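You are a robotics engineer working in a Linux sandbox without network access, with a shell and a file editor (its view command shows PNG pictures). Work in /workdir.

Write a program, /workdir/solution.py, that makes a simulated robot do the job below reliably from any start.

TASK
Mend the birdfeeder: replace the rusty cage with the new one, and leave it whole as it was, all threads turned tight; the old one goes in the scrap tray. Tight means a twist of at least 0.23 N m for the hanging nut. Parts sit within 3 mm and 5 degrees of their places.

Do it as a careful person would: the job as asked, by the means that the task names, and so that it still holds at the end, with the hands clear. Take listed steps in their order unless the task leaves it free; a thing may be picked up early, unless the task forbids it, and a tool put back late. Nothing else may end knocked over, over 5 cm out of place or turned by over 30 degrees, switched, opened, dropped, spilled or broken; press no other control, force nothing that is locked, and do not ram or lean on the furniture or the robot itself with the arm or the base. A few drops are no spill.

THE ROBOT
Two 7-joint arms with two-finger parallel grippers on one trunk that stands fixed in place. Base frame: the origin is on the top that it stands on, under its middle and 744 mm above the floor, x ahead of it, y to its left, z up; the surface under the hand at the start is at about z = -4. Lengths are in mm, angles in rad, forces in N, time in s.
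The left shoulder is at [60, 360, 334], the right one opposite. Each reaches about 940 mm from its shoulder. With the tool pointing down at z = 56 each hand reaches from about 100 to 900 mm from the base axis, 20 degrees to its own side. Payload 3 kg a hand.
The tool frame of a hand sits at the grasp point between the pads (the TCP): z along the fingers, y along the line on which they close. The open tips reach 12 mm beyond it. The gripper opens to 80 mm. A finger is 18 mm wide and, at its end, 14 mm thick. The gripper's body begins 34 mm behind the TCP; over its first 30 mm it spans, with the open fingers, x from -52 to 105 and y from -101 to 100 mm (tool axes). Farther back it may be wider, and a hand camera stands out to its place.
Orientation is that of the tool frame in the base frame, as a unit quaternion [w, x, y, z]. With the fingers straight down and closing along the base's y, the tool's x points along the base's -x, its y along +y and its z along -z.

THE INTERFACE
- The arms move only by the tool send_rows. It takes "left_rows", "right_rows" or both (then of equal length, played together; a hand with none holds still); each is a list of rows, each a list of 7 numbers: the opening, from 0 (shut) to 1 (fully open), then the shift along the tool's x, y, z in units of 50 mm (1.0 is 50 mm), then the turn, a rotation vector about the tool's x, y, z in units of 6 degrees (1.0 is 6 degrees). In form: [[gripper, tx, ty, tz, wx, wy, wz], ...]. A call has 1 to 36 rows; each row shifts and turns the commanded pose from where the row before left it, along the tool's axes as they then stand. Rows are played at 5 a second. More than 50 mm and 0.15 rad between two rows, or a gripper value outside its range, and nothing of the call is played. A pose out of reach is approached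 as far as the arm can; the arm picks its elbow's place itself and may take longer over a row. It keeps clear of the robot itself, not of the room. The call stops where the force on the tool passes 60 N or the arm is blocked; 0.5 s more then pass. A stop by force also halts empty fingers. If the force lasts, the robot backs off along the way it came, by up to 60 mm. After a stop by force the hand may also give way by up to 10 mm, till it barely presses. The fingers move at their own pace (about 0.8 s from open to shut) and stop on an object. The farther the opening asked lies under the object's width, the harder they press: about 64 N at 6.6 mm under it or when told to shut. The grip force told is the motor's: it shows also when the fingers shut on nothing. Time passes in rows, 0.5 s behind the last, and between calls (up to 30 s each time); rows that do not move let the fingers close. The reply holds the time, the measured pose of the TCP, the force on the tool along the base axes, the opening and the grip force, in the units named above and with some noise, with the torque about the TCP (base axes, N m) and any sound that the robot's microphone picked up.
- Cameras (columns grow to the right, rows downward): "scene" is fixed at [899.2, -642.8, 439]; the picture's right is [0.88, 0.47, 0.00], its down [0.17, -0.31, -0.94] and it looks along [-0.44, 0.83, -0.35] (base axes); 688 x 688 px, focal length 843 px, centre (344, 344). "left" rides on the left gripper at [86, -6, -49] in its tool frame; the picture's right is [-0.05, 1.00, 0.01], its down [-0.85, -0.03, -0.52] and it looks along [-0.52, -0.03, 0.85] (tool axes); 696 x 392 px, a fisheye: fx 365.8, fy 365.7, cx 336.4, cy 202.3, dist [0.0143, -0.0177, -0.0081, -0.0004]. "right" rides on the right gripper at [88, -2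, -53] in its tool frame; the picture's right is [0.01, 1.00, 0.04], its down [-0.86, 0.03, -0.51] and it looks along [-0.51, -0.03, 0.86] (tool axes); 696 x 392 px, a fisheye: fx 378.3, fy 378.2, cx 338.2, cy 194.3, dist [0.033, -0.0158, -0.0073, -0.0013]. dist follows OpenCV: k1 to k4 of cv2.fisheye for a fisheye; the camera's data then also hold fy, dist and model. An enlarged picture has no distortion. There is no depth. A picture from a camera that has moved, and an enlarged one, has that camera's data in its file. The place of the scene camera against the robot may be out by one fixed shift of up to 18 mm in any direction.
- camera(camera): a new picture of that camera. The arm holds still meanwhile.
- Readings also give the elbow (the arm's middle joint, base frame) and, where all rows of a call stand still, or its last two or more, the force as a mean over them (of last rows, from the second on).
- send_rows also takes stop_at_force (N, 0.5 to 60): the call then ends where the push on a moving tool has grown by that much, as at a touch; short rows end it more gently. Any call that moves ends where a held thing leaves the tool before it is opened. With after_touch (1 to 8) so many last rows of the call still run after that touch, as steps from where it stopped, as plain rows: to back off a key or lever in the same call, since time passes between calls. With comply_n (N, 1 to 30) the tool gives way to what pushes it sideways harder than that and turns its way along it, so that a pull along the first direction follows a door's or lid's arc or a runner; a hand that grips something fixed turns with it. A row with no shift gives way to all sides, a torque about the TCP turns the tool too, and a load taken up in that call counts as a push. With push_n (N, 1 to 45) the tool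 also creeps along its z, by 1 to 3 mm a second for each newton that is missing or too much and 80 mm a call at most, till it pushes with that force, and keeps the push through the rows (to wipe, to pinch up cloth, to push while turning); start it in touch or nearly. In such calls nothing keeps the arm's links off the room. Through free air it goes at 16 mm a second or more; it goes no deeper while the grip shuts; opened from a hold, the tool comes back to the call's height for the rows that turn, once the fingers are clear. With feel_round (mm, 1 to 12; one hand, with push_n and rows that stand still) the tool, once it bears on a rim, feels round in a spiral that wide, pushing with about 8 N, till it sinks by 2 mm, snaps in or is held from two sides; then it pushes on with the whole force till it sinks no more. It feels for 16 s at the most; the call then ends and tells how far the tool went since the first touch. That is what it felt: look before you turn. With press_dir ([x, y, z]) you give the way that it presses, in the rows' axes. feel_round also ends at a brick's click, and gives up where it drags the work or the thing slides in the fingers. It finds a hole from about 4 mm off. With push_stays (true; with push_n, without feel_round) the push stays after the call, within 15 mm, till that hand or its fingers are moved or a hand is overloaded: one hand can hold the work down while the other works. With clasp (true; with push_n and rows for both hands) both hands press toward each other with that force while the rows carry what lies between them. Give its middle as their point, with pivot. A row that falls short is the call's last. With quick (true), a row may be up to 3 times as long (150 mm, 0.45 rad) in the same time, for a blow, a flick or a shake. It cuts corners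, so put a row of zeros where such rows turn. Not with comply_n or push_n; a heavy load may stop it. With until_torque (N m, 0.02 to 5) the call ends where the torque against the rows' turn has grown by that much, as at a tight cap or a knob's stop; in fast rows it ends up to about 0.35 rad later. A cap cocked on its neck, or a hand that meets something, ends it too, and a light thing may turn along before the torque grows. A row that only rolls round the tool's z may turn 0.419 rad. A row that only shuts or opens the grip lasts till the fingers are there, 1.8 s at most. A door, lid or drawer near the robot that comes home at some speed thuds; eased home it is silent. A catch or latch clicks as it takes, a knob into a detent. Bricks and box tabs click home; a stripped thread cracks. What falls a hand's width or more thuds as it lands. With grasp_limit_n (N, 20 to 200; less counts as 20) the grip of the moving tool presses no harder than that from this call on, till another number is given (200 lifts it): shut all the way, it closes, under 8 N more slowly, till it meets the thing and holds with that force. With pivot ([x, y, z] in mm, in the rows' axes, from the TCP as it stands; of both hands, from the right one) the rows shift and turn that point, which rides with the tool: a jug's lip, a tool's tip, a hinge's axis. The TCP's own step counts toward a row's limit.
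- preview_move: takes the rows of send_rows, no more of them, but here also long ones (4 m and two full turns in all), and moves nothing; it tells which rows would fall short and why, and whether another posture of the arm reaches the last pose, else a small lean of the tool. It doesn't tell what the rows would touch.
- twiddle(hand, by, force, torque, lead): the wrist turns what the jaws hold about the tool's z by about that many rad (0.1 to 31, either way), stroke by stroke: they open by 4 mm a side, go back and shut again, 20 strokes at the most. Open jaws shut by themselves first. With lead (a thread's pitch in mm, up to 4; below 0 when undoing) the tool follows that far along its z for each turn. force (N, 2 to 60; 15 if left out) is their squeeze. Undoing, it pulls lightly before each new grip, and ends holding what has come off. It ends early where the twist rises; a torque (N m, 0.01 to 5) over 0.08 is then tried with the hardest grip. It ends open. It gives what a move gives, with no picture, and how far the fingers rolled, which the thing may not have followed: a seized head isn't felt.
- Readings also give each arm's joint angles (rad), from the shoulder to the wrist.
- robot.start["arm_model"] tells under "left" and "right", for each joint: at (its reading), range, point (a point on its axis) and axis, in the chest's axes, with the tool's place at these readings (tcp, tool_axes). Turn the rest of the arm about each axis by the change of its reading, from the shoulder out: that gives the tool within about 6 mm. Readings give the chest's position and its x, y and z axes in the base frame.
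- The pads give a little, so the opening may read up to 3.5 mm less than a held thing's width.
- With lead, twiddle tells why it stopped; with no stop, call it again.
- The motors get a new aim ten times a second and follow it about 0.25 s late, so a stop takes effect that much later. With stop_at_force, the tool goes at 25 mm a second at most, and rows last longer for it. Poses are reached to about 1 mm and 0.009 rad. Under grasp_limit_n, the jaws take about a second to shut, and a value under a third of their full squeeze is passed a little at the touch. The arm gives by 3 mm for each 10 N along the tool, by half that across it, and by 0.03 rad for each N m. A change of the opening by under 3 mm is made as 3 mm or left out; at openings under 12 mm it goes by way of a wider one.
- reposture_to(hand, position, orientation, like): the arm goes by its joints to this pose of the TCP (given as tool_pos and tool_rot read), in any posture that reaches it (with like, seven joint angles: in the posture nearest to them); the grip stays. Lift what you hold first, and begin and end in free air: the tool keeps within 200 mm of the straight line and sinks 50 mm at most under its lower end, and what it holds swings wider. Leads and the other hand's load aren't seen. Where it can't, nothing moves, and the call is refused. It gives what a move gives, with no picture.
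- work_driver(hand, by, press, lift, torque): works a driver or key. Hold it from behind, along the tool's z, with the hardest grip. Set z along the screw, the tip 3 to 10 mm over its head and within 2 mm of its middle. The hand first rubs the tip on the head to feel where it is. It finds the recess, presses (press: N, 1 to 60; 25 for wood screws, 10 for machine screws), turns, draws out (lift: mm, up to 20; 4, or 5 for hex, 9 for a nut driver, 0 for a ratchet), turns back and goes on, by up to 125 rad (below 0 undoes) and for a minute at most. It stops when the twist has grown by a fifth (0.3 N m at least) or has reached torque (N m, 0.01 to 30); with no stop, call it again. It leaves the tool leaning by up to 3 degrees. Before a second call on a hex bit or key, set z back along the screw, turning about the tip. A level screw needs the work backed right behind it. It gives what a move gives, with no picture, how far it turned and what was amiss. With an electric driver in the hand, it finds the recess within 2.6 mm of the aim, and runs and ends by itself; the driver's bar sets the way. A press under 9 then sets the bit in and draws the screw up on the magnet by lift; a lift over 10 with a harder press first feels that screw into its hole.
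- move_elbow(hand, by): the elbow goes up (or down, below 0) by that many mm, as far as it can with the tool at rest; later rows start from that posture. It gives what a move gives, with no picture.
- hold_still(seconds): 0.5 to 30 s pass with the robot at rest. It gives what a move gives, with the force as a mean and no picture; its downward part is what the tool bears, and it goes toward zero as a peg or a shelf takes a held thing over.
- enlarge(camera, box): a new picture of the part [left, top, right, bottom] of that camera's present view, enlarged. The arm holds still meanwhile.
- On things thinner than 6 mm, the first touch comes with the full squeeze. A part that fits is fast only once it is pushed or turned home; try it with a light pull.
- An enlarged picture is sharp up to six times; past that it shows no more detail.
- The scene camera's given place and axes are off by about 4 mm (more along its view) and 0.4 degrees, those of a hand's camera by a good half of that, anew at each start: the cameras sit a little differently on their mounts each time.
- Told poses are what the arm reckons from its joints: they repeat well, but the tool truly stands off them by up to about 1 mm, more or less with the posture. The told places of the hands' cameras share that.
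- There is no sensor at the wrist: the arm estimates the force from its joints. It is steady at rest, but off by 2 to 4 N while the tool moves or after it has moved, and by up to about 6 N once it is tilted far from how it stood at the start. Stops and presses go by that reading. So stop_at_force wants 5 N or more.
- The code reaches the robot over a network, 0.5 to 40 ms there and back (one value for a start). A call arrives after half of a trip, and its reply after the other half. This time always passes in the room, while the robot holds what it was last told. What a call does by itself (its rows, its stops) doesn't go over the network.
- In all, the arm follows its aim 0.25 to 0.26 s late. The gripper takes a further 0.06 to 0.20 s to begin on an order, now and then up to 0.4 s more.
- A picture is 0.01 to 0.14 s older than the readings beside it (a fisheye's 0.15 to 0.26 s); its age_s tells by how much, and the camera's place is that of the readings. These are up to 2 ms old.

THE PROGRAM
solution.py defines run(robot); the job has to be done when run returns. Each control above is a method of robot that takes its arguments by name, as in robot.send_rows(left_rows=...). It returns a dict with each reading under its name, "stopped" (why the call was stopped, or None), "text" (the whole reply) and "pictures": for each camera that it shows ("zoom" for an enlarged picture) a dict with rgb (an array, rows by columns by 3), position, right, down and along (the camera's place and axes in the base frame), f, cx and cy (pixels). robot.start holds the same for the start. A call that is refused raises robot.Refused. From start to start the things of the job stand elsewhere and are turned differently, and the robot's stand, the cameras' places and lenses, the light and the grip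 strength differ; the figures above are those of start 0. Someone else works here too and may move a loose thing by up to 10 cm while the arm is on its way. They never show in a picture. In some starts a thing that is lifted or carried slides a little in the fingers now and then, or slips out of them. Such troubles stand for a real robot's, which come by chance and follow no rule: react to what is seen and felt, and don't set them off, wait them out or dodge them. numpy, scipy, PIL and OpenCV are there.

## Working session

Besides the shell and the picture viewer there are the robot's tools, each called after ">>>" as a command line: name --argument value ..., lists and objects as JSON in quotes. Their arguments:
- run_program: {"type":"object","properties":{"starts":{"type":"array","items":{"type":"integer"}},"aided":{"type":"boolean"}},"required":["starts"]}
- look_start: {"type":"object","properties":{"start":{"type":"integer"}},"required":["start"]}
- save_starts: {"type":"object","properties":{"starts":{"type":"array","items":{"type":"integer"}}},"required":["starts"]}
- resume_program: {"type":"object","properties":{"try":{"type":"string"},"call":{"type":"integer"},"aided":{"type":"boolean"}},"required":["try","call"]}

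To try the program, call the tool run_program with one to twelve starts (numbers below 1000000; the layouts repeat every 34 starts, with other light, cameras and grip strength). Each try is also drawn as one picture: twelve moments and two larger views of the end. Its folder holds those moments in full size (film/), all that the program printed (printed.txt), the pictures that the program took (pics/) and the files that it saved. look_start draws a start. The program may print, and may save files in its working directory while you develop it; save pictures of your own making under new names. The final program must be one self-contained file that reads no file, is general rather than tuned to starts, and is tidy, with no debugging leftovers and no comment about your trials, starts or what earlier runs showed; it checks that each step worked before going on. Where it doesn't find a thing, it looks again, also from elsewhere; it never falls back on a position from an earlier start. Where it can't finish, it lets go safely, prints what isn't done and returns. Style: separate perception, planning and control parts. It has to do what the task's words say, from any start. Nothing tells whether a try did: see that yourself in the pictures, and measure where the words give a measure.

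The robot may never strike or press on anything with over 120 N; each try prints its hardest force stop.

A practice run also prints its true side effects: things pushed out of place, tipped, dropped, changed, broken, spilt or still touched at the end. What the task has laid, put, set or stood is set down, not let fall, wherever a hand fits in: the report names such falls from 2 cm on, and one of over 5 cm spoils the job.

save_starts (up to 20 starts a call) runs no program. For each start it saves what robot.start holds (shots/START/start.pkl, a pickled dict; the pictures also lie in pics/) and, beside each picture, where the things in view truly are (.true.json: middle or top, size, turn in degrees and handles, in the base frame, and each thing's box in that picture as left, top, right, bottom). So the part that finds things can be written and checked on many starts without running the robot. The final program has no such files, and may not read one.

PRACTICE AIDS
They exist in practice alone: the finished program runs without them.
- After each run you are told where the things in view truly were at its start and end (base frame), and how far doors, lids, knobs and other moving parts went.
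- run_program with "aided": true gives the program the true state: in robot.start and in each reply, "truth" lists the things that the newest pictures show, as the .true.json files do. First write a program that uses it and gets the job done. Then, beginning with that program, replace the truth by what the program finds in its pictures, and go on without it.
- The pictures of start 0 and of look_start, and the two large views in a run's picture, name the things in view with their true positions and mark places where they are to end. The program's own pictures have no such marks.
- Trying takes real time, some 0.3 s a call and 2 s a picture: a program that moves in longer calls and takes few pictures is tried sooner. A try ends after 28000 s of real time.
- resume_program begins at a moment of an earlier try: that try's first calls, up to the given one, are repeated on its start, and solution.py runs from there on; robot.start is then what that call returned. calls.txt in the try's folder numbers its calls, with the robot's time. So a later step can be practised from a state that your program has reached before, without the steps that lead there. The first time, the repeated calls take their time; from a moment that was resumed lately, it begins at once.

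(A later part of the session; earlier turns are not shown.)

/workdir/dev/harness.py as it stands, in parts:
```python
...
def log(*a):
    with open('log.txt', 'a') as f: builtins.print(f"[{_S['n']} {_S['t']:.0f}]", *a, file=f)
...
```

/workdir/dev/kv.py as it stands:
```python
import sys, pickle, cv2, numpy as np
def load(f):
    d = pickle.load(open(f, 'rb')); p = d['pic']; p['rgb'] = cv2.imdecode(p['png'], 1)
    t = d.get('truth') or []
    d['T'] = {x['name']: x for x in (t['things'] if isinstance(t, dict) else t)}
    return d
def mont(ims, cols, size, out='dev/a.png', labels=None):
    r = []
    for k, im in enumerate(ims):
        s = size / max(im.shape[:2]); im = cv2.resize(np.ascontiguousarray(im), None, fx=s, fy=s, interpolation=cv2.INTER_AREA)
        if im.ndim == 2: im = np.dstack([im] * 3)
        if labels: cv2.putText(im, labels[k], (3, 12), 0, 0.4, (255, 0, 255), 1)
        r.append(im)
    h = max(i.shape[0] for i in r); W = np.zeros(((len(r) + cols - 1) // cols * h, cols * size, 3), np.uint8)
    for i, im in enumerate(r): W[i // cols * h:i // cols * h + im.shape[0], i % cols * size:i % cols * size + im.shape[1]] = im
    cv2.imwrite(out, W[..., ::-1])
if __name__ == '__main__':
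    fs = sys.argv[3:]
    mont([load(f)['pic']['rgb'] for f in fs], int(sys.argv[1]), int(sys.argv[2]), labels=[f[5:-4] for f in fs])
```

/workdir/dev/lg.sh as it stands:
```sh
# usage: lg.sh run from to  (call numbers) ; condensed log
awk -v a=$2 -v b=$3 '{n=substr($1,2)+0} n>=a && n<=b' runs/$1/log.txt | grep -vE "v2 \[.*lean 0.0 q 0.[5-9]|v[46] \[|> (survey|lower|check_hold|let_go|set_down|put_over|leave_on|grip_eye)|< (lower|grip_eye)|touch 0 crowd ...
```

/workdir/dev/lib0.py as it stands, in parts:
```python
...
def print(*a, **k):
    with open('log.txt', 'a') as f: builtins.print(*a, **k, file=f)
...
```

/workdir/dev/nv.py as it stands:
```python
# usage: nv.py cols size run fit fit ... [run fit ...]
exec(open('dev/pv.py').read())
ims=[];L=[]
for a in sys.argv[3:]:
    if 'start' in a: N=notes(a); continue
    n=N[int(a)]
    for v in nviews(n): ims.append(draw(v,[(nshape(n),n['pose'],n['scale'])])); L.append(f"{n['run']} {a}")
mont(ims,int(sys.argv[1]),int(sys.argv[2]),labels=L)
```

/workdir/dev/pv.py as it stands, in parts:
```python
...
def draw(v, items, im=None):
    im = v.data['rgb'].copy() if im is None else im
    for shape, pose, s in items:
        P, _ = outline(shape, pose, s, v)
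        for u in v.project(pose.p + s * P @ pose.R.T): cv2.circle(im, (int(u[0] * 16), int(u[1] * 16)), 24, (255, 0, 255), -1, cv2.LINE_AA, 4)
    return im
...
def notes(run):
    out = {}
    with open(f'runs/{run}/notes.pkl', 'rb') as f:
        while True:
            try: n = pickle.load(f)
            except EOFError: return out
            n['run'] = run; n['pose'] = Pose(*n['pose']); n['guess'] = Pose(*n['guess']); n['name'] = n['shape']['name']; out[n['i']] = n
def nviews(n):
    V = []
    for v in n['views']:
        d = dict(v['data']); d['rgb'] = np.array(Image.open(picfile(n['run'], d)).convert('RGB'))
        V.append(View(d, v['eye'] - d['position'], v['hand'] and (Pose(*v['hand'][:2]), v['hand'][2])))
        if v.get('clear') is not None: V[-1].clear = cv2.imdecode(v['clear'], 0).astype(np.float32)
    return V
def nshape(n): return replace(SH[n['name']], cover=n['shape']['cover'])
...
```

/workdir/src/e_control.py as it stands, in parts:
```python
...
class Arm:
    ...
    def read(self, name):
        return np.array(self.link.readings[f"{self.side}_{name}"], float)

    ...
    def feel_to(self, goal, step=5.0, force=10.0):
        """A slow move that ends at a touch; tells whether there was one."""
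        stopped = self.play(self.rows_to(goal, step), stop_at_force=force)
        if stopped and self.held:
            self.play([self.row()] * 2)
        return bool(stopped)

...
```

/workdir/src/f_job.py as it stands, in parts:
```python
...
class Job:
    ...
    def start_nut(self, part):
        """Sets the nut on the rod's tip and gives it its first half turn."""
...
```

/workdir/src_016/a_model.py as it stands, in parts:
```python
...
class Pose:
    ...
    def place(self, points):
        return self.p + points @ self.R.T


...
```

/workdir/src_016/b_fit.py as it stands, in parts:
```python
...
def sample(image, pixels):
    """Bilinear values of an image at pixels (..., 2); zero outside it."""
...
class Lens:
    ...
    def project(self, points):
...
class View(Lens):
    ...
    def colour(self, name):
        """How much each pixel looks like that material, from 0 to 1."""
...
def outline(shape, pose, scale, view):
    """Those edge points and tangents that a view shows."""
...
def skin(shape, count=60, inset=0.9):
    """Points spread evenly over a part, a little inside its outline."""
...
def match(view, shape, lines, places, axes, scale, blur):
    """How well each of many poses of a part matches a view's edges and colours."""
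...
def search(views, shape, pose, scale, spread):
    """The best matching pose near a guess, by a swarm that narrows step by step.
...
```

```bash
cd /workdir && awk '$1>=598 && $1<=642' runs/018_start38/moves.txt | cut -c1-150 | sed -E 's/stop_at_force/sf/; s/stopped in row/SR/'; awk '{n=substr($1,2)+0} n>=598 && n<=643' runs/018_start38/log.txt | grep -E "< lower|fit12[5-9]|fit13[04]" | cut -c1-140; grep "< grip_eye" runs/018_start38/log.txt | awk '{printf $NF" "}'; grep calibrate runs/018_start38/log.txt | cut -c1-200
```

```text
598 712.6 right 3 {} [531.5, -84.5, 70.3] [0.1, 0.1, -0.4] [-0.14, 0.0, -0.07] 53.9 0.0 None
599 713.4 right 1 {} [531.5, -84.5, 70.4] [0.0, -0.3, -0.4] [-0.1, -0.01, -0.07] 53.9 0.0 None
601 714.3 right 1 {} [532.5, -84.0, 70.5] [1.1, -0.9, -0.6] [0.0, 0.07, -0.12] 53.9 0.1 None
602 717.0 right 11 {'sf': 10.0} [531.1, -83.2, 17.7] [1.5, -0.7, -0.6] [0.05, 0.1, -0.17] 53.9 0.0 None
603 717.8 right 1 {} [531.1, -83.3, 17.8] [1.8, -0.9, -0.6] [0.07, 0.13, -0.17] 53.9 0.1 None
605 719.3 right 2 {} [531.1, -83.4, 17.8] [1.8, -0.9, -0.7] [0.04, 0.12, -0.17] 25.8 56.0 None
606 720.8 right 5 {} [531.1, -83.5, 29.6] [-0.2, -1.1, -3.4] [0.03, -0.15, -0.21] 25.8 56.4 None
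608 724.0 right 13 {} [530.5, -83.7, 210.4] [-0.1, -1.9, -2.6] [0.16, 0.04, -0.17] 25.8 56.5 None
609 727.5 right 15 {} [561.4, 49.0, 214.6] [0.2, -1.1, -1.1] [-0.12, 0.0, -0.07] 25.8 56.0 None
610 728.2 right 1 {} [561.3, 49.0, 215.1] [0.1, -1.9, -1.8] [-0.05, 0.02, -0.05] 25.8 56.7 None
612 729.2 right 1 {} [561.5, 49.2, 215.2] [0.1, -1.8, -1.7] [-0.06, 0.03, -0.04] 25.8 56.5 None
615 730.0 right 1 {} [562.1, 49.5, 210.4] [-1.0, -1.6, -2.2] [0.01, -0.1, -0.08] 25.8 55.9 None
616 731.0 right 2 {'sf': 12} [561.7, 50.1, 204.8] [-0.5, -2.6, -1.9] [0.14, -0.08, -0.16] 25.8 56.4 None
617 731.7 right 1 {} [561.7, 50.1, 205.1] [-0.4, -2.8, -2.0] [0.15, -0.07, -0.16] 25.8 55.7 None
621 733.5 right 1 {} [560.6, 49.0, 200.4] [-0.2, -1.6, -1.7] [0.15, -0.09, -0.24] 25.8 56.6 None
622 736.3 right 12 {'sf': 6} [561.1, 50.5, 188.7] [-0.2, -2.4, -0.6] [0.18, 0.03, -0.19] 25.8 55.7 SR 12 (right hand): the forc
623 737.3 right 2 {} [561.6, 50.0, 188.7] [-1.2, -1.8, -0.7] [0.2, -0.08, -0.19] 25.8 55.8 None
624 738.8 right 7 {'sf': 6} [561.8, 49.9, 188.8] [-0.2, -0.9, -0.2] [-0.02, -0.3, -0.26] 25.8 55.6 SR 5 (right hand): the force
625 739.7 right 2 {} [561.5, 49.1, 188.8] [0.2, -1.8, -1.9] [-0.04, -0.52, -0.3] 25.8 56.0 None
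626 741.2 right 8 {'sf': 6} [561.8, 49.9, 188.7] [-0.8, -1.4, -0.8] [-0.12, -0.48, -0.26] 25.8 56.3 SR 5 (right hand): the forc
627 742.1 right 2 {} [561.8, 49.9, 188.7] [-0.7, -1.3, -1.2] [-0.11, -0.44, -0.27] 25.8 55.6 None
629 743.0 right 2 {} [561.2, 49.9, 204.6] [-0.2, -1.2, -2.6] [0.04, -0.06, -0.12] 25.8 56.2 None
630 743.8 right 1 {} [563.5, 49.2, 205.3] [0.9, -1.3, -3.3] [0.06, 0.01, -0.1] 25.8 56.3 None
631 744.5 right 1 {} [563.2, 49.4, 204.9] [1.0, -1.3, -3.3] [0.06, 0.03, -0.1] 25.8 55.8 None
635 746.4 right 1 {} [563.9, 50.4, 200.3] [-0.8, -0.7, -1.9] [0.05, -0.14, -0.05] 25.8 56.2 None
636 749.1 right 11 {'sf': 6} [563.7, 49.1, 186.7] [0.1, -1.5, 2.6] [0.06, 0.18, -0.11] 25.8 55.3 None
637 750.0 right 2 {'push_n': 8} [563.6, 49.1, 186.7] [2.2, -0.6, 5.6] [0.1, 0.22, -0.13] 25.8 55.5 None
638 752.8 right 11 {'push_n': 8} [562.6, 49.7, 186.2] [-1.0, 0.8, 6.1] [0.12, -0.05, -0.16] 25.8 55.3 None
639 754.4 right 5 {'push_n': 1} [563.3, 49.3, 186.5] [-1.5, 0.3, -0.7] [0.06, -0.06, -0.15] 25.8 55.9 None
640 755.5 right 2 {} [563.6, 48.9, 185.7] [-0.5, -0.7, -0.4] [0.03, -0.08, -0.15] 49.9 0.0 None
641 756.8 right 4 {} [563.5, 49.0, 240.4] [0.0, -1.2, -2.2] [0.19, -0.17, -0.1] 49.9 0.0 None
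642 757.5 right 1 {} [563.5, 49.1, 240.8] [0.0, -1.2, -2.2] [0.18, -0.17, -0.11] 49.9 0.0 None
[600 713]    fit126 hanging nut v1 [531.7 -84.2   2.1] lean 0.0 q 1.09 err [-0.3 -0.2 -1. ] tilt 0 yaw -1 by 66.0
[604 718]    fit127 hanging nut v1 [531.7 -84.4   1.8] lean 0.0 q 1.06 err [-0.3 -0.4 -1.2] tilt 0 yaw 0 by 66.0
[611 728]    fit128 hood v1 [562.5  50.  120.1] lean 0.0 q 0.96 err [-0.5  1.  -0.4] tilt 0
[613 729]    fit129 rod v1 [562.3  50.5   1.8] lean 0.0 q 0.63 err [ 0.3  1.5 -0.8] tilt 0
[619 732]    fit130 hood v1 [575.   36.4 112.2] lean 0.0 q 0.82 err [ 12.  -12.6  -8.2] tilt 0
[627 742] < lower 0.94
[633 744]    fit134 hood v1 [558.   55.1 121.7] lean 0.0 q 0.83 err [4.  5.1 1.2] tilt 0
[636 749] < lower -2.1
1.44 1.85 2.46 2.93 3.28 4.07 4.43 5.0 5.57 6.01 6.63 6.87 7.77 7.67 7.73 7.47 [8 5] > calibrate_cameras
[45 34] < calibrate [-1.5  2.3  4.3] 1.0008 [571.8  48.4 120.4 571.8  48.3 165.7] 0.17 {'name': 'feeder base', 'centre': [572.0, 48.0, 89.0], 'size': [142.0, 142.0, 173.0], 'yaw': 62.0, 'tilt': 0, 'fo
```

```bash
cd /workdir && python3 dev/nv.py 3 400 018_start38 129 131 135 138
```

```text
(no output)
```

View /workdir/dev/a.png

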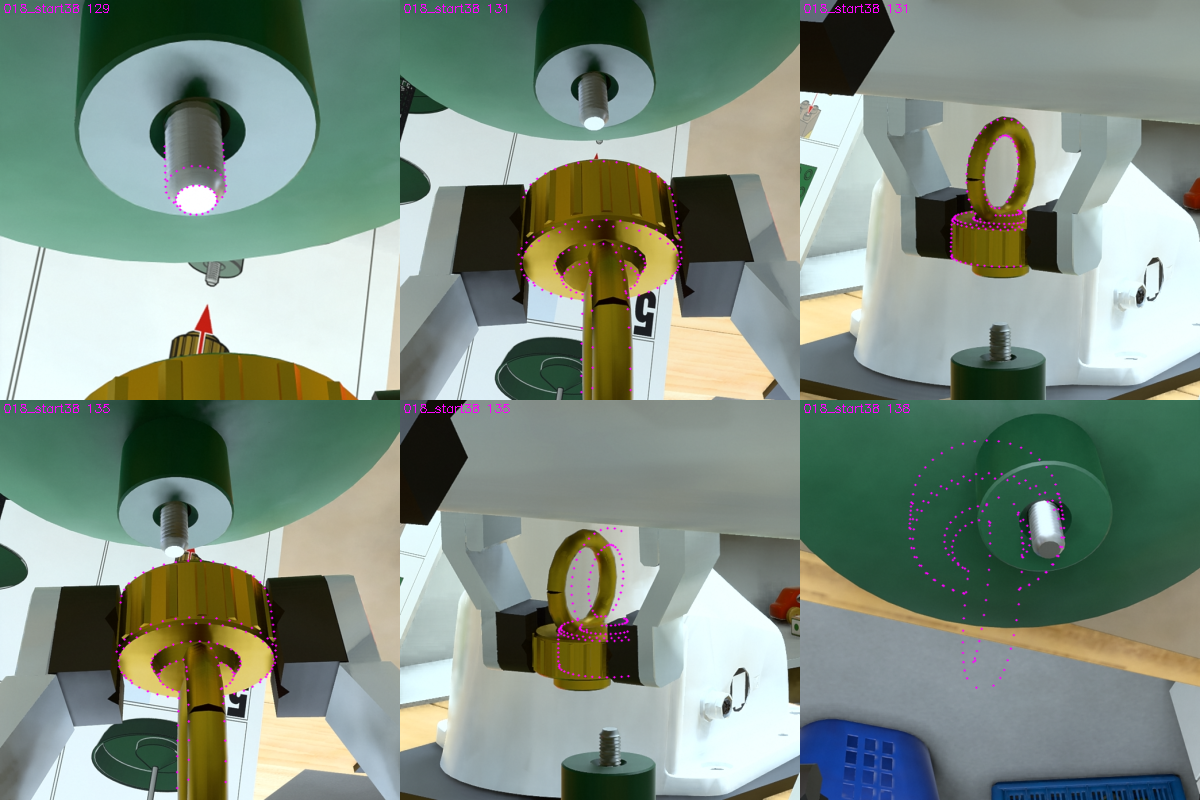

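```bash
cd /workdir && cat > dev/t20.py <<'P'
import glob,re,sys,numpy as np
for d in sorted(sum((glob.glob(f'runs/{a}_start*') for a in sys.argv[1:]),[])):
    L=open(d+'/log.txt').read(); M={int(l.split()[0]):l for l in open(d+'/moves.txt')}
    for m in re.finditer(r'> start_nut(.*?)(> survey|END)',L,re.S):
        b=m.group(1); lo=re.findall(r'\[(\d+) \d+\] < lower (\S+)',b)
        if not lo: continue
        g=[float(x) for x in re.findall(r'< grip_eye (\S+)',L[:m.start()])][-4:]; after=re.findall(r'< grip_eye (\S+)',L[m.end():])[:2]
        v=lambda s:np.array(s.replace(',',' ').split(),float)
        rod=v(re.findall(r'rod v1.*err \[(.*?)\]',b)[0]); nut=re.findall(r'nut v2.*q (\S+) err \[(.*?)\]',b)
        n=int(lo[-1][0]); z=[v(re.search(r'\} \[(.*?)\]',M[k]).group(1))[2] for k in range(n,n+4) if k in M]
        print(d[5:],'short',*[x[1] for x in lo],'top',np.round(g,1),'after',*after,'rel',nut and (v(nut[0][1])-rod).round(1),'dz',np.round(np.array(z[1:])-z[0],1))
P
python3 dev/t20.py 013 014 015 016 018
```

```text
014_start1 short 0.2 top [6.9 7.3 7.1 7.4] after 6.66 6.98 rel [-0.6  0.3 -0.8] dz [-0.1 -0.6 -0.5]
014_start11 short 0.36 top [7.3 7.6 7.5 7.4] after 7.4 7.15 rel [1.  0.  0.4] dz [-0.2 -0.4 -0.4]
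014_start13 short -0.58 top [7.2 7.7 7.4 7.5] after 7.67 6.98 rel [ 0.4  0.  -1.2] dz [ 0.  -0.3 -0.2]
014_start14 short -1.03 top [4.6 4.8 4.9 4.8] after 4.88 4.67 rel [ 0.5  0.7 -1.3] dz [ 0.1 -0.6 -0.4]
014_start15 short -0.36 top [6.2 6.6 6.6 6.6] after 6.67 5.69 rel [ 1.7 -1.2 -0.2] dz [ 0.  -0.5 -0.5]
014_start16 short -0.73 top [4.5 4.6 4.9 5. ] after 4.53 4.25 rel [-0.7 -0.1 -1.5] dz [-0.1 -0.7 -0.7]
014_start2 short -0.84 top [4.5 4.8 5.3 5. ] after 5.36 5.06 rel [-0.7 -0.2 -0.2] dz [ 0.1 -0.6 -0.4]
014_start9 short 0.12 top [6.1 6.1 6.2 6. ] after 5.82 5.26 rel [0.6 0.1 0. ] dz [-0.2 -0.9 -0.8]
015_start17 short -0.51 top [5.5 4.7 5.6 5.2] after 4.92 4.47 rel [ 0.1  0.7 -0.1] dz [ 0.  -0.6 -0.6]
015_start2 short -0.92 top [4.8 5.  5.2 5.3] after 5.07 4.52 rel [-0.9 -0.5 -0.8] dz [ 0.1 -0.4 -0.4]
015_start3 short -0.76 top [4.9 5.1 5.4 5.3] after 5.54 4.72 rel [ 0.1  0.  -1.7] dz [ 0.1 -0.5 -0.3]
015_start5 short -0.24 top [4.9 5.6 5.4 5.5] after 4.78 5.21 rel [ 0.4  0.5 -0.7] dz [-0.3 -1.  -0.8]
015_start7 short -0.05 top [5.8 6.3 6.4 6.3] after 5.93 6.43 rel [1.  0.9 0.2] dz [ 0.  -0.7 -0.7]
016_start18 short 0.17 top [5.5 6.  6.  6. ] after 5.52 5.65 rel [-0.1 -0.1 -1. ] dz [ 0.  -0.6 -0.5]
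016_start19 short 0.23 top [6.4 6.7 7.2 7.1] after 7.21 6.97 rel [0.5 0.3 0.2] dz [ 0.  -0.9 -0.7]
016_start45 short -0.53 top [7.6 8.  8.  7.8] after 7.47 7.05 rel [-0.8  0.8 -0.8] dz [-0.1 -1.1 -1. ]
016_start46 short -1.34 top [6.  6.2 6.4 6.6] after 6.19 5.87 rel [-1.2 -0.4 -1.4] dz [ 0.  -1.4 -1.3]
016_start6 short -0.34 top [6.6 6.9 7.4 7.1] after 6.6 6.71 rel [-1.   1.2 -1.3] dz [-0.1 -0.6 -0.4]
018_start10 short -0.22 top [5.2 6.  5.8 5.8] after 5.2 5.24 rel [-0.7  0.3 -1.1] dz [-0.1 -1.  -1. ]
018_start34 short -0.75 top [6.7 7.  7.2 7.1] after 6.44 6.04 rel [ 0.  -0.6 -0.6] dz [ 0.  -0.6 -0.4]
018_start35 short -1.15 top [7.3 7.3 7.5 7.3] after 7.06 6.29 rel [-0.2  0.  -1.2] dz [-0.1 -0.7 -0.7]
018_start36 short -1.21 top [5.4 5.6 6.  5.9] after 5.12 4.33 rel [-0.1  0.  -0.5] dz [ 0. -1. -1.]
018_start37 short -0.42 top [4.8 5.2 5.7 5.4] after 4.97 4.95 rel [ 0.  -0.4 -1.2] dz [-0.1 -0.2 -0.4]
018_start38 short 0.94 -2.1 top [7.8 7.7 7.7 7.5] after rel [0.3 0.4 0.9] dz [ 0.  -0.5 -0.2]
018_start39 short -0.78 top [5.4 5.9 5.7 5.4] after 5.11 5.04 rel [-0.3  0.1 -0.4] dz [-0.1 -0.5 -0.3]
```

```bash
cd /workdir && sh dev/lg.sh 018_start4 280 500 | grep -vE "> find|tumbled at|likely|> recover|> pick|> put_aside|q 0.[0-3]"; echo; sh dev/lg.sh 018_start9 270 302; awk '$1>=283 && $1<=300' runs/018_start9/moves.txt | cut -c1-140 | sed -E 's/stop_at_force/sf/; s/stopped in row/SR/' | head -12; grep "< grip_eye" runs/018_start9/log.txt | awk '{printf $NF" "}'
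```

```text
281 INJECT ('hanging nut', 1, 'x', 0.15) [564.8 29. 195.4]
282 text ['heard: thud']
283 ! lower ('the hanging nut has left the fingers')
292 truth hanging nut [565, 50, 207] -> [627, -68, 12] tilt 112
314 fit43 hanging nut v2 [607.2 -71.1 20.4] lean 112.7 q 0.99 err [ 0.1 0.6 -0.1] tilt 112 yaw -0 by 63.0
314 < drawing_out ('right', array([612.2, -58.5, 44.8]), 300, -15, array([ 20.5, -56.4, 0. ]))
314 > draw_out hanging nut
330 truth hanging nut [627, -68, 12] -> [634, -78, 15] tilt 90
352 fit47 hanging nut v2 [613.5 -87. 16.7] lean 90.6 q 0.92 err [-0.3 -0.3 1.4] tilt 90 yaw -1 by 63.0
352 < drawing_out ('right', array([621.6, -77.2, 41.8]), 285, 0, array([ 20.5, -56.4, 0. ]))
352 > draw_out hanging nut
390 fit51 hanging nut v2 [613.7 -86.1 15.6] lean 90.1 q 1.00 err [-0.2 0.7 0.5] tilt 90 yaw -1 by 63.0
390 < drawing_out ('right', array([621.8, -76.2, 40.7]), 285, 0, array([ 20.5, -56.4, 0. ]))
390 > draw_out hanging nut
428 fit55 hanging nut v2 [613.4 -86.6 16. ] lean 90.8 q 0.93 err [-0.6 0.3 0.7] tilt 90 yaw -1 by 63.0
428 < drawing_out ('right', array([621.4, -76.6, 41.2]), 285, 0, array([ 20.5, -56.4, 0. ]))
428 > draw_out hanging nut
466 fit59 hanging nut v2 [613.2 -86.2 15.3] lean 90.4 q 0.94 err [-0.7 0.6 0.2] tilt 90 yaw -1 by 63.0
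466 < drawing_out ('right', array([621.3, -76.3, 40.5]), 285, 0, array([ 20.5, -56.4, 0. ]))
466 > draw_out hanging nut

271 fit39 hanging nut v1 [480.1 69.1 176.4] lean 2.7 q 0.23 err [-5.8 2.7 18.2] tilt 0 yaw -7 by 86.0
271 < setting_down [523.3 -55.3 44.4] az 285 tilt 0 lean 2
276 ! put_aside ('the hanging nut met something above its place')
276 > put_aside
278 truth feeder base [485, 67, 83] -> [524, -55, 83] tilt 1
278 truth green hood [484, 67, 132] -> [524, -55, 132] tilt 1
278 truth hanging nut [485, 66, 178] -> [524, -54, 179] tilt 1
278 truth rusty cage [485, 67, 60] -> [524, -55, 61] tilt 1
278 < setting_down [ 588.2 -124.3 46.6] az 270 tilt 0 lean 2
283 ! put_aside ('the hanging nut met something above its place')
283 > put_aside
285 truth feeder base [524, -55, 83] -> [590, -124, 83] tilt 0
285 truth green hood [524, -55, 132] -> [590, -124, 132] tilt 0
285 truth hanging nut [524, -54, 179] -> [590, -124, 178] tilt 0
285 truth rusty cage [524, -55, 61] -> [590, -124, 61] tilt 0
285 < setting_down [ 332.1 -109.5 47.5] az 270 tilt -0 lean 2
290 ! put_aside ('the hanging nut met something above its place')
290 > put_aside
292 truth feeder base [590, -124, 83] -> [333, -107, 108] tilt 1
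292 truth green hood [590, -124, 132] -> [333, -107, 157] tilt 1
292 truth hanging nut [590, -124, 178] -> [333, -107, 203] tilt 1
292 truth rusty cage [590, -124, 61] -> [333, -107, 85] tilt 1
292 < setting_down [ 575.4 -216.3 47.1] az 210 tilt -0 lean 2
297 ! put_aside ('the hanging nut met something above its place')
297 > put_aside
299 truth feeder base [333, -107, 108] -> [577, -217, 83] tilt 0
299 truth green hood [333, -107, 157] -> [576, -217, 132] tilt 0
299 truth hanging nut [333, -107, 203] -> [577, -217, 178] tilt 0
299 truth rusty cage [333, -107, 85] -> [577, -217, 60] tilt 0
299 < setting_down [ 559.5 -297. 47.3] az 255 tilt -0 lean 2
283 327.8 right 2 {} [589.3, -124.5, 194.5] [0.3, 0.8, -3.4] [0.1, -0.19, 0.07] 3.8 68.2 None
284 328.5 right 1 {} [589.3, -124.5, 194.5] [0.3, 0.9, -3.5] [0.1, -0.18, 0.07] 3.8 67.8 None
287 332.6 right 5 {} [588.5, -124.6, 255.6] [1.1, -0.3, -5.4] [-0.04, -0.06, -0.2] 3.8 67.7 None
288 335.7 right 13 {} [332.0, -108.7, 255.0] [1.9, 1.0, -4.0] [-0.03, 0.15, -0.04] 3.8 67.8 None
289 338.2 right 36 {'sf': 12} [332.1, -107.7, 219.0] [-0.1, 0.3, -3.1] [0.0, -0.09, -0.02] 3.8 68.3 SR 10 (right hand
290 339.1 right 2 {} [332.1, -107.8, 218.9] [-0.1, 0.2, -3.0] [0.01, -0.12, -0.02] 3.8 68.0 None
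291 339.8 right 1 {} [332.1, -107.8, 218.9] [-0.1, 0.2, -3.1] [0.01, -0.11, -0.01] 3.8 68.3 None
294 343.9 right 5 {} [332.6, -108.8, 278.7] [-0.3, -0.4, -6.4] [0.02, -0.07, 0.05] 3.8 68.5 None
295 347.2 right 14 {} [575.2, -217.5, 277.4] [-1.0, 0.4, -4.0] [-0.11, -0.18, 0.14] 3.8 68.3 None
296 351.6 right 36 {'sf': 12} [575.0, -217.3, 194.3] [0.9, 0.7, -1.0] [-0.04, -0.02, 0.08] 3.8 68.0 SR 19 (right hand
297 352.5 right 2 {} [575.2, -217.2, 194.5] [0.6, 1.4, -1.5] [0.02, -0.23, 0.16] 3.8 68.8 None
298 353.2 right 1 {} [575.2, -217.2, 194.5] [0.5, 1.3, -1.7] [-0.04, -0.17, 0.16] 3.8 67.7 None
1.11 1.51 2.0 2.52 3.07 3.42 3.84 4.55 4.94 5.48 5.82 6.28 6.35 6.28 
```

```bash
cd /workdir && awk '{n=substr($1,2)+0} n>=248 && n<=271' runs/018_start9/log.txt | cut -c1-150 | grep -v "fit3[89]"; awk '$1>=258 && $1<=270' runs/018_start9/moves.txt | cut -c1-140 | sed -E 's/stop_at_force/sf/; s/stopped in row/SR/'
```

```text
[249 292]    fit34 feeder v2 [483.4  68.8   3.4] lean 0.0 q 0.84 err [-0.6  1.8 -1.6] tilt 0
[249 292]    fit35 new cage v2 [463.9 195.2   3.7] lean 0.0 q 0.73 err [-1.1  0.2 -1.8] tilt 0
[249 292] > park hanging nut
[249 292] < working_grip right [483.9  67.2 172.1] az 165 tilt 0 reach True touch 0 crowd 0
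[249 292] > pick hanging nut
[257 299]    fit36 hanging nut v1 [482.9  67.4 158.4] lean 0.0 q 1.09 err [-1.1  0.4  0.2] tilt 0 yaw 1 by 67.0
[261 303]    fit37 hanging nut v1 [482.7  67.5 158.2] lean 0.0 q 1.00 err [-1.3  0.5  0. ] tilt 0 yaw 1 by 67.0
[263 306] > check_nut_free
[265 307] > set_down
[265 307] > lower
[268 308]    text ['stopped in row 1 (right hand): the held thing left the tool; the commanded pose is now the measured one']
[269 310] ! lower Trouble('the right hand did not get to [503.   5. 194.]: stopped in row 1 (right hand): the held thing left the tool; the commanded 
[269 310] ! set_down Trouble('the right hand did not get to [503.   5. 194.]: stopped in row 1 (right hand): the held thing left the tool; the command
[269 310] ! park Trouble('the right hand did not get to [503.   5. 194.]: stopped in row 1 (right hand): the held thing left the tool; the commanded p
[269 310] > put_aside
[269 310] > check_hold
[271 310]    fit40 hanging nut v1 [482.3  67.  160.3] lean 1.9 q 0.93 err [-3.2  0.7  2.2] tilt 0 yaw -7 by 86.0
[271 310]    fit41 hanging nut v1 [482.1  67.  160.6] lean 1.6 q 0.93 err [-3.4  0.8  2.4] tilt 0 yaw -7 by 86.0
[271 310] < setting_down [523.3 -55.3  44.4] az 285 tilt 0 lean 2
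258 299.6 right 1 {} [483.6, 66.8, 222.7] [-0.3, 0.9, 0.9] [-0.08, -0.2, 0.08] 51.8 0.1 None
259 302.4 right 11 {'sf': 10.0} [481.7, 67.3, 172.2] [1.4, 0.8, 2.5] [-0.02, 0.13, 0.19] 51.8 0.0 None
260 303.1 right 1 {} [481.8, 67.2, 172.4] [1.4, 0.8, 2.4] [-0.02, 0.13, 0.2] 51.8 0.0 None
262 304.6 right 2 {} [482.0, 67.2, 172.4] [1.5, 1.3, 1.4] [0.08, 0.15, 0.27] 23.0 68.0 None
263 306.1 right 5 {} [482.4, 67.9, 184.0] [0.9, -0.4, -1.3] [0.02, 0.1, -0.04] 23.0 68.0 None
264 307.0 right 1 {} [482.2, 67.8, 184.4] [1.2, -0.2, -0.9] [-0.03, 0.0, -0.01] 23.0 66.9 None
267 307.9 right 1 {} [482.1, 67.7, 194.1] [1.1, -0.4, 0.4] [0.09, 0.0, -0.08] 16.6 0.2 None
268 308.3 right 8 {} [482.6, 67.2, 194.2] [-0.9, 0.2, 1.1] [-0.01, 0.04, 0.05] 3.8 68.4 SR 1 (right hand): the held thing left t
269 309.7 right 4 {} [482.8, 67.2, 194.2] [-0.5, 0.5, 0.3] [-0.03, 0.0, 0.07] 3.8 67.8 None
270 310.4 right 1 {} [482.8, 67.2, 194.2] [-0.4, 0.6, 0.4] [-0.03, -0.01, 0.07] 3.8 67.9 None
```

```bash
cd /workdir && awk '($1>=316 && $1<=323) || ($1>=354 && $1<=360)' runs/018_start4/moves.txt | cut -c1-130 | sed -E 's/stop_at_force/sf/; s/stopped in row/SR/'| grep -B1 sf; awk '($1>=684 && $1<=691) || ($1>=759 && $1<=767)' runs/018_start38/moves.txt | cut -c1-130 | sed -E 's/stop_at_force/sf/; s/stopped in row/SR/' | grep sf; sh dev/lg.sh 018_start3 330 460 | grep -vE "> find|tumbled at|likely|> pick|> put_aside|q 0.[0-4]"
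```

```text
318 366.8 right 4 {} [611.8, -58.5, 56.4] [-2.3, 0.8, -1.9] [-0.17, -0.15, -0.13] 0.0 26.3 None
319 370.7 right 20 {'sf': 5} [612.6, -58.7, 43.4] [-1.0, 1.3, -1.9] [-0.09, -0.02, -0.1] 0.0 26.3 SR 17 (ri
320 375.4 right 21 {'sf': 25} [632.7, -115.8, 42.7] [-0.7, 2.8, -2.2] [-0.32, 0.02, -0.02] 0.0 26.0 None
--
356 420.8 right 4 {} [621.3, -76.5, 53.1] [-0.5, 0.9, 0.4] [-0.17, -0.1, -0.08] 0.0 26.7 None
357 424.4 right 20 {'sf': 5} [621.1, -76.3, 40.9] [-0.9, 0.5, 0.3] [-0.1, -0.22, 0.02] 0.0 26.6 SR 16 (righ
358 429.2 right 21 {'sf': 25} [640.4, -132.2, 40.8] [-1.6, 0.7, -1.2] [-0.15, -0.14, 0.01] 0.0 26.5 None
687 825.9 right 20 {'sf': 5} [446.0, -144.4, 43.4] [-1.2, -1.7, -0.7] [0.0, -0.18, -0.09] 0.0 42.8 SR 14 (r
688 830.6 right 21 {'sf': 25} [490.9, -107.0, 43.2] [-0.5, -4.1, -1.1] [0.15, -0.26, -0.22] 0.0 43.4 None
764 928.7 right 21 {'sf': 5} [444.1, -133.5, 41.8] [-0.9, -1.8, 0.5] [0.02, -0.12, -0.1] 0.0 43.2 SR 20 (ri
765 933.4 right 21 {'sf': 25} [473.0, -82.4, 41.1] [-0.3, -1.2, -0.7] [-0.08, -0.15, -0.09] 0.0 42.7 None
342 INJECT ('rusty cage', 1, 'x', 0.9) [ 360.9 -151.4 195.1]
343 text ['heard: thud, thud']
344 ! lower ('the rusty cage has left the fingers')
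353 truth rusty cage [525, 118, 61] -> [258, -450, 19] tilt 90
391 fit72 rusty cage v2 [ 242.1 -504.3 21.6] lean 89.7 q 0.64 err [1. 0. 2.9] tilt 90
399 > recover rusty cage
403 fit74 rusty cage v1 [ 241.9 -504.1 21.3] lean 90.2 q 0.59 err [0.5 0.3 2.1] tilt 90
407 truth oak block [253, -390, -382] -> [242, -443, -382] tilt 0
407 truth oak block [242, -443, -382] -> [227, -494, -382] tilt 0
407 truth oak block [227, -494, -382] -> [215, -547, -382] tilt 0
407 fit75 rusty cage v1 [ 241.5 -503.5 21. ] lean 90.2 q 0.62 err [0.2 0.8 1.8] tilt 90
411 truth oak block [215, -547, -382] -> [253, -390, -382] tilt 0
411 truth oak block [253, -390, -382] -> [242, -443, -382] tilt 0
411 truth oak block [242, -443, -382] -> [227, -494, -382] tilt 0
411 truth oak block [227, -494, -382] -> [215, -547, -382] tilt 0
411 fit76 rusty cage v1 [ 241.2 -504.7 33.4] lean 91.6 q 0.66 err [-0.9 -0.2 -1.1] tilt 90
411 fit77 rusty cage v1 [ 240.4 -504.1 31.3] lean 91.0 q 0.64 err [-0.6 0.2 -2.7] tilt 90
411 fit78 rusty cage v1 [ 241.1 -505. 33.7] lean 93.2 q 0.69 err [-0.7 -0.6 -2.5] tilt 90
411 < setting_down [ 509.1 -110.9 115.8] az 210 tilt -30 lean 2
425 truth rusty cage [258, -450, 33] -> [513, -110, 56] tilt 0
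447 fit86 rusty cage v2 [ 514.2 -110.2 -0.7] lean 0.4 q 0.79 err [ 0.8 -0.1 0.2] tilt 0
447 < working_grip right [532. -21. 14.8] az 300 tilt 0 reach True touch 6 crowd 22
447 > recover hanging nut
447 < rescue_grip left [532. -20.7 14.8] az 90 tilt -5 reach True touch 0 crowd 7
```

```bash
cd /workdir && sh dev/lg.sh 018_start0 250 3000 | grep -vE "> find|tumbled at|likely|> pick|> put_aside|q 0.[0-4]|q -0|preview" | awk '!s[substr($0,index($0," "),28)]++' | head -40; echo; sh dev/lg.sh 018_start1 300 800 | grep -vE "> find|> pick|> put_aside|q 0.[0-4]|q -0|preview|likely|tumbled" | head -50; grep preview runs/018_start1/log.txt | tail -2 | cut -c1-250
```

```text
251 > check_nut_free
256 INJECT ('hanging nut', 1, 'x', 0.3) [508. 4.7 206.4]
257 text ['heard: thud']
258 text ['heard: thud, thud']
258 ! lower ('the hanging nut has left the fingers')
267 truth hanging nut [480, 40, 218] -> [900, -654, -723] tilt 90
403 > park hood
421 truth green hood [480, 41, 153] -> [544, 219, 42] tilt 0
551 > park collar
566 INJECT ('collar', 1, 'x', 0.5) [532.1 -19.4 206.7]
568 ! lower ('the collar has left the fingers')
577 truth green collar [480, 41, 132] -> [537, -26, 29] tilt 43
599 fit94 collar v2 [532.8 -19.8 21.7] lean 43.5 q 1.04 err [ 0.9 -0.2 1.3] tilt 43
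723 > recover collar
736 < setting_down [ 584.6 -120. 36.9] az 210 tilt 0 lean 1
750 truth green collar [538, -27, 42] -> [585, -120, 16] tilt 0
772 fit127 collar v2 [ 585.5 -118.8 4. ] lean 2.3 q 0.95 err [ 0.5 0.7 -0.2] tilt 0
888 > scrap rusty cage
900 text ['stopped in row 9 (right hand): the held thing left the tool; the commanded pose is now the measured one']
901 ! lower ('the rusty cage has left the fingers')
922 fit156 rusty cage v2 [480.4 40.9 9. ] lean 0.3 q 0.61 err [ 0.2 -0.8 -1. ] tilt 0
932 fit157 rusty cage v2 [ 442.4 -231.7 5.1] lean 88.1 q 0.74 err [ -86. -239.9 -62. ] tilt 0
984 fit168 rusty cage v2 [480.8 41.5 9.3] lean 0.2 q 0.61 err [ 0.5 -0.4 -0.6] tilt 0
992 fit169 rusty cage v2 [481. 41.3 10.4] lean 0.5 q 0.60 err [ 0.5 -0.8 0.5] tilt 0
1003 fit170 rusty cage v2 [ 490.3 -145.1 14.5] lean 87.0 q 0.67 err [ -40.7 -157.6 -51.4] tilt 0
1011 fit171 rusty cage v2 [ 342.3 -174.6 13.8] lean 91.0 q 0.72 err [ -86.7 -246.2 -56.2] tilt 0
1055 fit181 rusty cage v2 [480.4 41. 9.8] lean 0.3 q 0.62 err [ 0.2 -0.8 -0.2] tilt 0
1073 fit183 rusty cage v2 [ 342. -174.4 14. ] lean 90.6 q 0.74 err [ -86.8 -245.9 -55.7] tilt 0
1099 > recover rusty cage
1099 < drawing_out ('right', array([ 412.7, -200.1, 55.2]), 210, 0, array([-20.5, -56.4, 0. ]))
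1099 > draw_out rusty cage
1129 fit192 rusty cage v2 [480.3 41.2 9.5] lean 0.2 q 0.62 err [ 0.2 -0.6 -0.4] tilt 0
1139 fit193 rusty cage v2 [ 442.6 -231.5 5.4] lean 88.2 q 0.74 err [ -85.8 -239.8 -61.7] tilt 0
1168 fit196 hanging nut v2 [ 480.7 -118.9 38.9] lean 155.6 q 0.52 err [-409.9 536.7 740.8] tilt 90 yaw -34 by 103.0
1191 truth scrap tray [411, -158, 19] -> [406, -180, 19] tilt 0
1203 fit204 rusty cage v2 [480.5 41.2 10.1] lean 0.3 q 0.63 err [ 0.3 -0.7 0.1] tilt 0
1213 fit205 rusty cage v2 [ 416. -150.6 53.3] lean 92.4 q 0.66 err [ -91.3 -244.8 -18.2] tilt 0
1221 fit206 rusty cage v2 [ 383.9 -111.2 12.6] lean 92.4 q 0.63 err [ -43.5 -179.9 -58.8] tilt 0
1229 fit207 rusty cage v2 [ 383.3 -110.4 6.3] lean 82.2 q 0.70 err [ -45.2 -180.2 -54.7] tilt 0
1237 fit208 rusty cage v2 [ 442.9 -248.6 9. ] lean 88.8 q 0.72 err [ -89.2 -262.9 -58.8] tilt 0

304 INJECT ('hanging nut', 1, 'x', 0.7) [551.5 -38.1 202.6]
305 text ['heard: thud']
306 ! lower ('the hanging nut has left the fingers')
315 truth hanging nut [533, 58, 215] -> [581, -78, 17] tilt 112
337 fit45 hanging nut v2 [566.5 -64.1 26.1] lean 112.3 q 0.96 err [ 0.5 -0.3 0.6] tilt 112 yaw -0 by 140.0
337 > recover hanging nut
351 < setting_down [ 576. -163.4 31. ] az 270 tilt -25 lean 27
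366 truth hanging nut [581, -79, 28] -> [576, -165, 30] tilt 0
388 > park hood
408 truth green hood [533, 57, 150] -> [557, 408, 44] tilt 0
429 > park collar
447 truth green collar [533, 57, 130] -> [591, -80, 36] tilt 0
462 > scrap rusty cage
477 INJECT ('rusty cage', 1, 'x', 0.5) [476. -60.2 202.2]
478 text ['heard: thud']
479 ! lower ('the rusty cage has left the fingers')
488 truth rusty cage [533, 57, 70] -> [122, 36, 28] tilt 90
488 truth scrap tray [418, -176, 22] -> [394, -237, 22] tilt 0
630 > scrap rusty cage
770 > scrap rusty cage
[2027 2697]    preview right hand would fall short: row 9, 10, 11, 12, 13, 14, 15, 16, 17, 18, 19, 20, 21 (row 9: joint 1 at its end (1 is at the shoulder); short by 15.0 mm and 0.07 rad; another posture of the arm reaches the last pose)
[2028 2697]    preview right hand would fall short: row 11, 12, 13, 14, 15 (row 11: joint 1 at its end (1 is at the shoulder); short by 1.0 mm and 0.07 rad; another posture of the arm reaches the last pose)
```

```bash
cd /workdir && cat > dev/t21.py <<'P'
exec(open('dev/pv.py').read())
import re
def cases():
    for d in sorted(glob.glob('runs/01[4568]_start*')+glob.glob('runs/019_start*')+glob.glob('runs/02*_start*')):
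        try: L=open(d+'/log.txt').read().split('\n')
        except FileNotFoundError: continue
        infind=False; N=None; seen=set()
        for l in L:
            if '> find' in l: infind=True
            elif '] >' in l: infind=False
            m=re.search(r'fit(\d+) (.*?) v2 \[(.*?)\] lean (\S+) q (\S+) err \[(.*?)\]',l)
            if infind and m and float(m[5])>0.42:
                key=(m[2],*(np.array(m[3].split(),float)//20))
                if key in seen: continue
                seen.add(key); N=N or notes(d[5:])
                yield N[int(m[1])], np.abs(np.array(m[6].split(),float)).max()
def tint(V,n):
    sh=nshape(n); return np.mean([sample(v.colour(sh.colour),v.project(n['pose'].place(n['scale']*skin(sh)))).sum()/max(10,sample(v.clear,v.project(n['pose'].place(n['scale']*skin(sh)))).sum()) for v in V])
def quality(V,n):
    sh=nshape(n); score=share=0
    for view in V:
        lines=outline(sh,n['pose'],n['scale'],view)
        if len(lines[0])>=12: score+=match(view,sh,lines,n['pose'].p[None],n['pose'].R,n['scale'],.25)[0]; share+=sample(view.clear,view.project(n['pose'].place(n['scale']*lines[0]))).mean()
    return score/max(share,.7)
if __name__=='__main__':
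    R={}
    for n,e in cases():
        if 6<e<40 or (sys.argv[1:] and sys.argv[1] not in n['name']): continue
        V=nviews(n); R.setdefault((n['name'],'true' if e<=6 else 'ghost'),[]).append((quality(V,n),tint(V,n),n['run'][1:3]+'s'+n['run'][9:]+':'+str(n['i'])))
    for k,v in sorted(R.items()): print(k,len(v),*[f'{q:.2f}/{t:.2f}({r})' for q,t,r in sorted(v,reverse=k[1]=='ghost')[:9]])
P
python3 dev/t21.py
```

```text
('collar', 'ghost') 5 0.56/0.44(18s38:103) 0.49/0.41(16s0:69) 0.45/0.35(18s0:93) 0.43/0.37(18s34:101) 0.43/0.39(16s1:122)
('collar', 'true') 13 0.72/0.71(18s10:102) 0.81/0.97(15s2:64) 0.86/0.96(16s3:61) 0.90/0.72(16s3:85) 0.94/0.99(16s0:70) 0.95/1.00(18s0:127) 0.96/0.85(16s1:123) 0.98/0.89(18s34:102) 1.00/1.00(18s38:104)
('hanging nut', 'ghost') 20 0.76/0.44(18s0:227) 0.67/0.31(18s0:351) 0.64/0.49(18s0:254) 0.64/0.39(18s0:366) 0.61/0.33(18s0:197) 0.57/0.26(18s0:331) 0.53/0.13(18s0:212) 0.52/0.28(18s0:196) 0.50/0.37(18s0:319)
('hanging nut', 'true') 18 0.81/0.69(16s1:56) 0.83/0.70(16s1:44) 0.84/0.74(16s0:50) 0.84/0.70(18s1:54) 0.84/0.74(16s18:41) 0.87/0.81(16s8:131) 0.88/0.75(16s6:44) 0.91/0.66(16s6:97) 0.92/0.91(18s4:47)
('hood', 'true') 4 0.98/0.97(16s6:186) 0.98/0.94(18s37:124) 1.01/0.99(16s8:130) 1.02/1.00(16s45:115)
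('new cage', 'true') 29 0.67/0.83(16s0:92) 0.70/0.84(16s10:101) 0.72/0.87(15s5:84) 0.73/0.81(16s8:99) 0.74/0.84(16s8:87) 0.76/0.86(18s4:19) 0.76/0.88(18s35:19) 0.76/0.85(16s4:19) 0.77/0.85(16s10:19)
('rusty cage', 'ghost') 42 0.78/0.98(18s0:223) 0.74/0.92(18s0:157) 0.72/0.93(18s0:208) 0.72/0.85(18s0:171) 0.71/0.75(18s0:264) 0.67/0.70(18s0:170) 0.66/0.85(18s0:205) 0.66/0.92(18s0:250) 0.65/0.75(18s0:289)
('rusty cage', 'true') 20 0.56/0.50(15s2:85) 0.58/0.30(18s0:343) 0.61/0.34(18s0:156) 0.62/0.59(16s3:96) 0.64/0.71(16s6:77) 0.64/0.69(18s3:72) 0.66/0.67(16s6:114) 0.66/0.66(16s6:115) 0.67/0.72(16s6:129)
```

```bash
cd /workdir && cat > dev/t22.py <<'P'
exec(open('dev/pv.py').read())
ims=[];L=[]
for run,i in (('018_start0',227),('018_start0',223),('018_start0',156),('018_start3',72),('016_start6',114),('016_start1',56)):
    n=notes(run)[i]; v=nviews(n)[0]; sh=nshape(n)
    ims+=[draw(v,[(sh,n['pose'],n['scale'])]),np.uint8(255*np.dstack([v.colour('red'),v.colour(sh.colour),0*v.clear]))]; L+=[f'{run} {i}','']
mont(ims,4,300,labels=L)
P
python3 dev/t22.py
```

```text
(no output)
```

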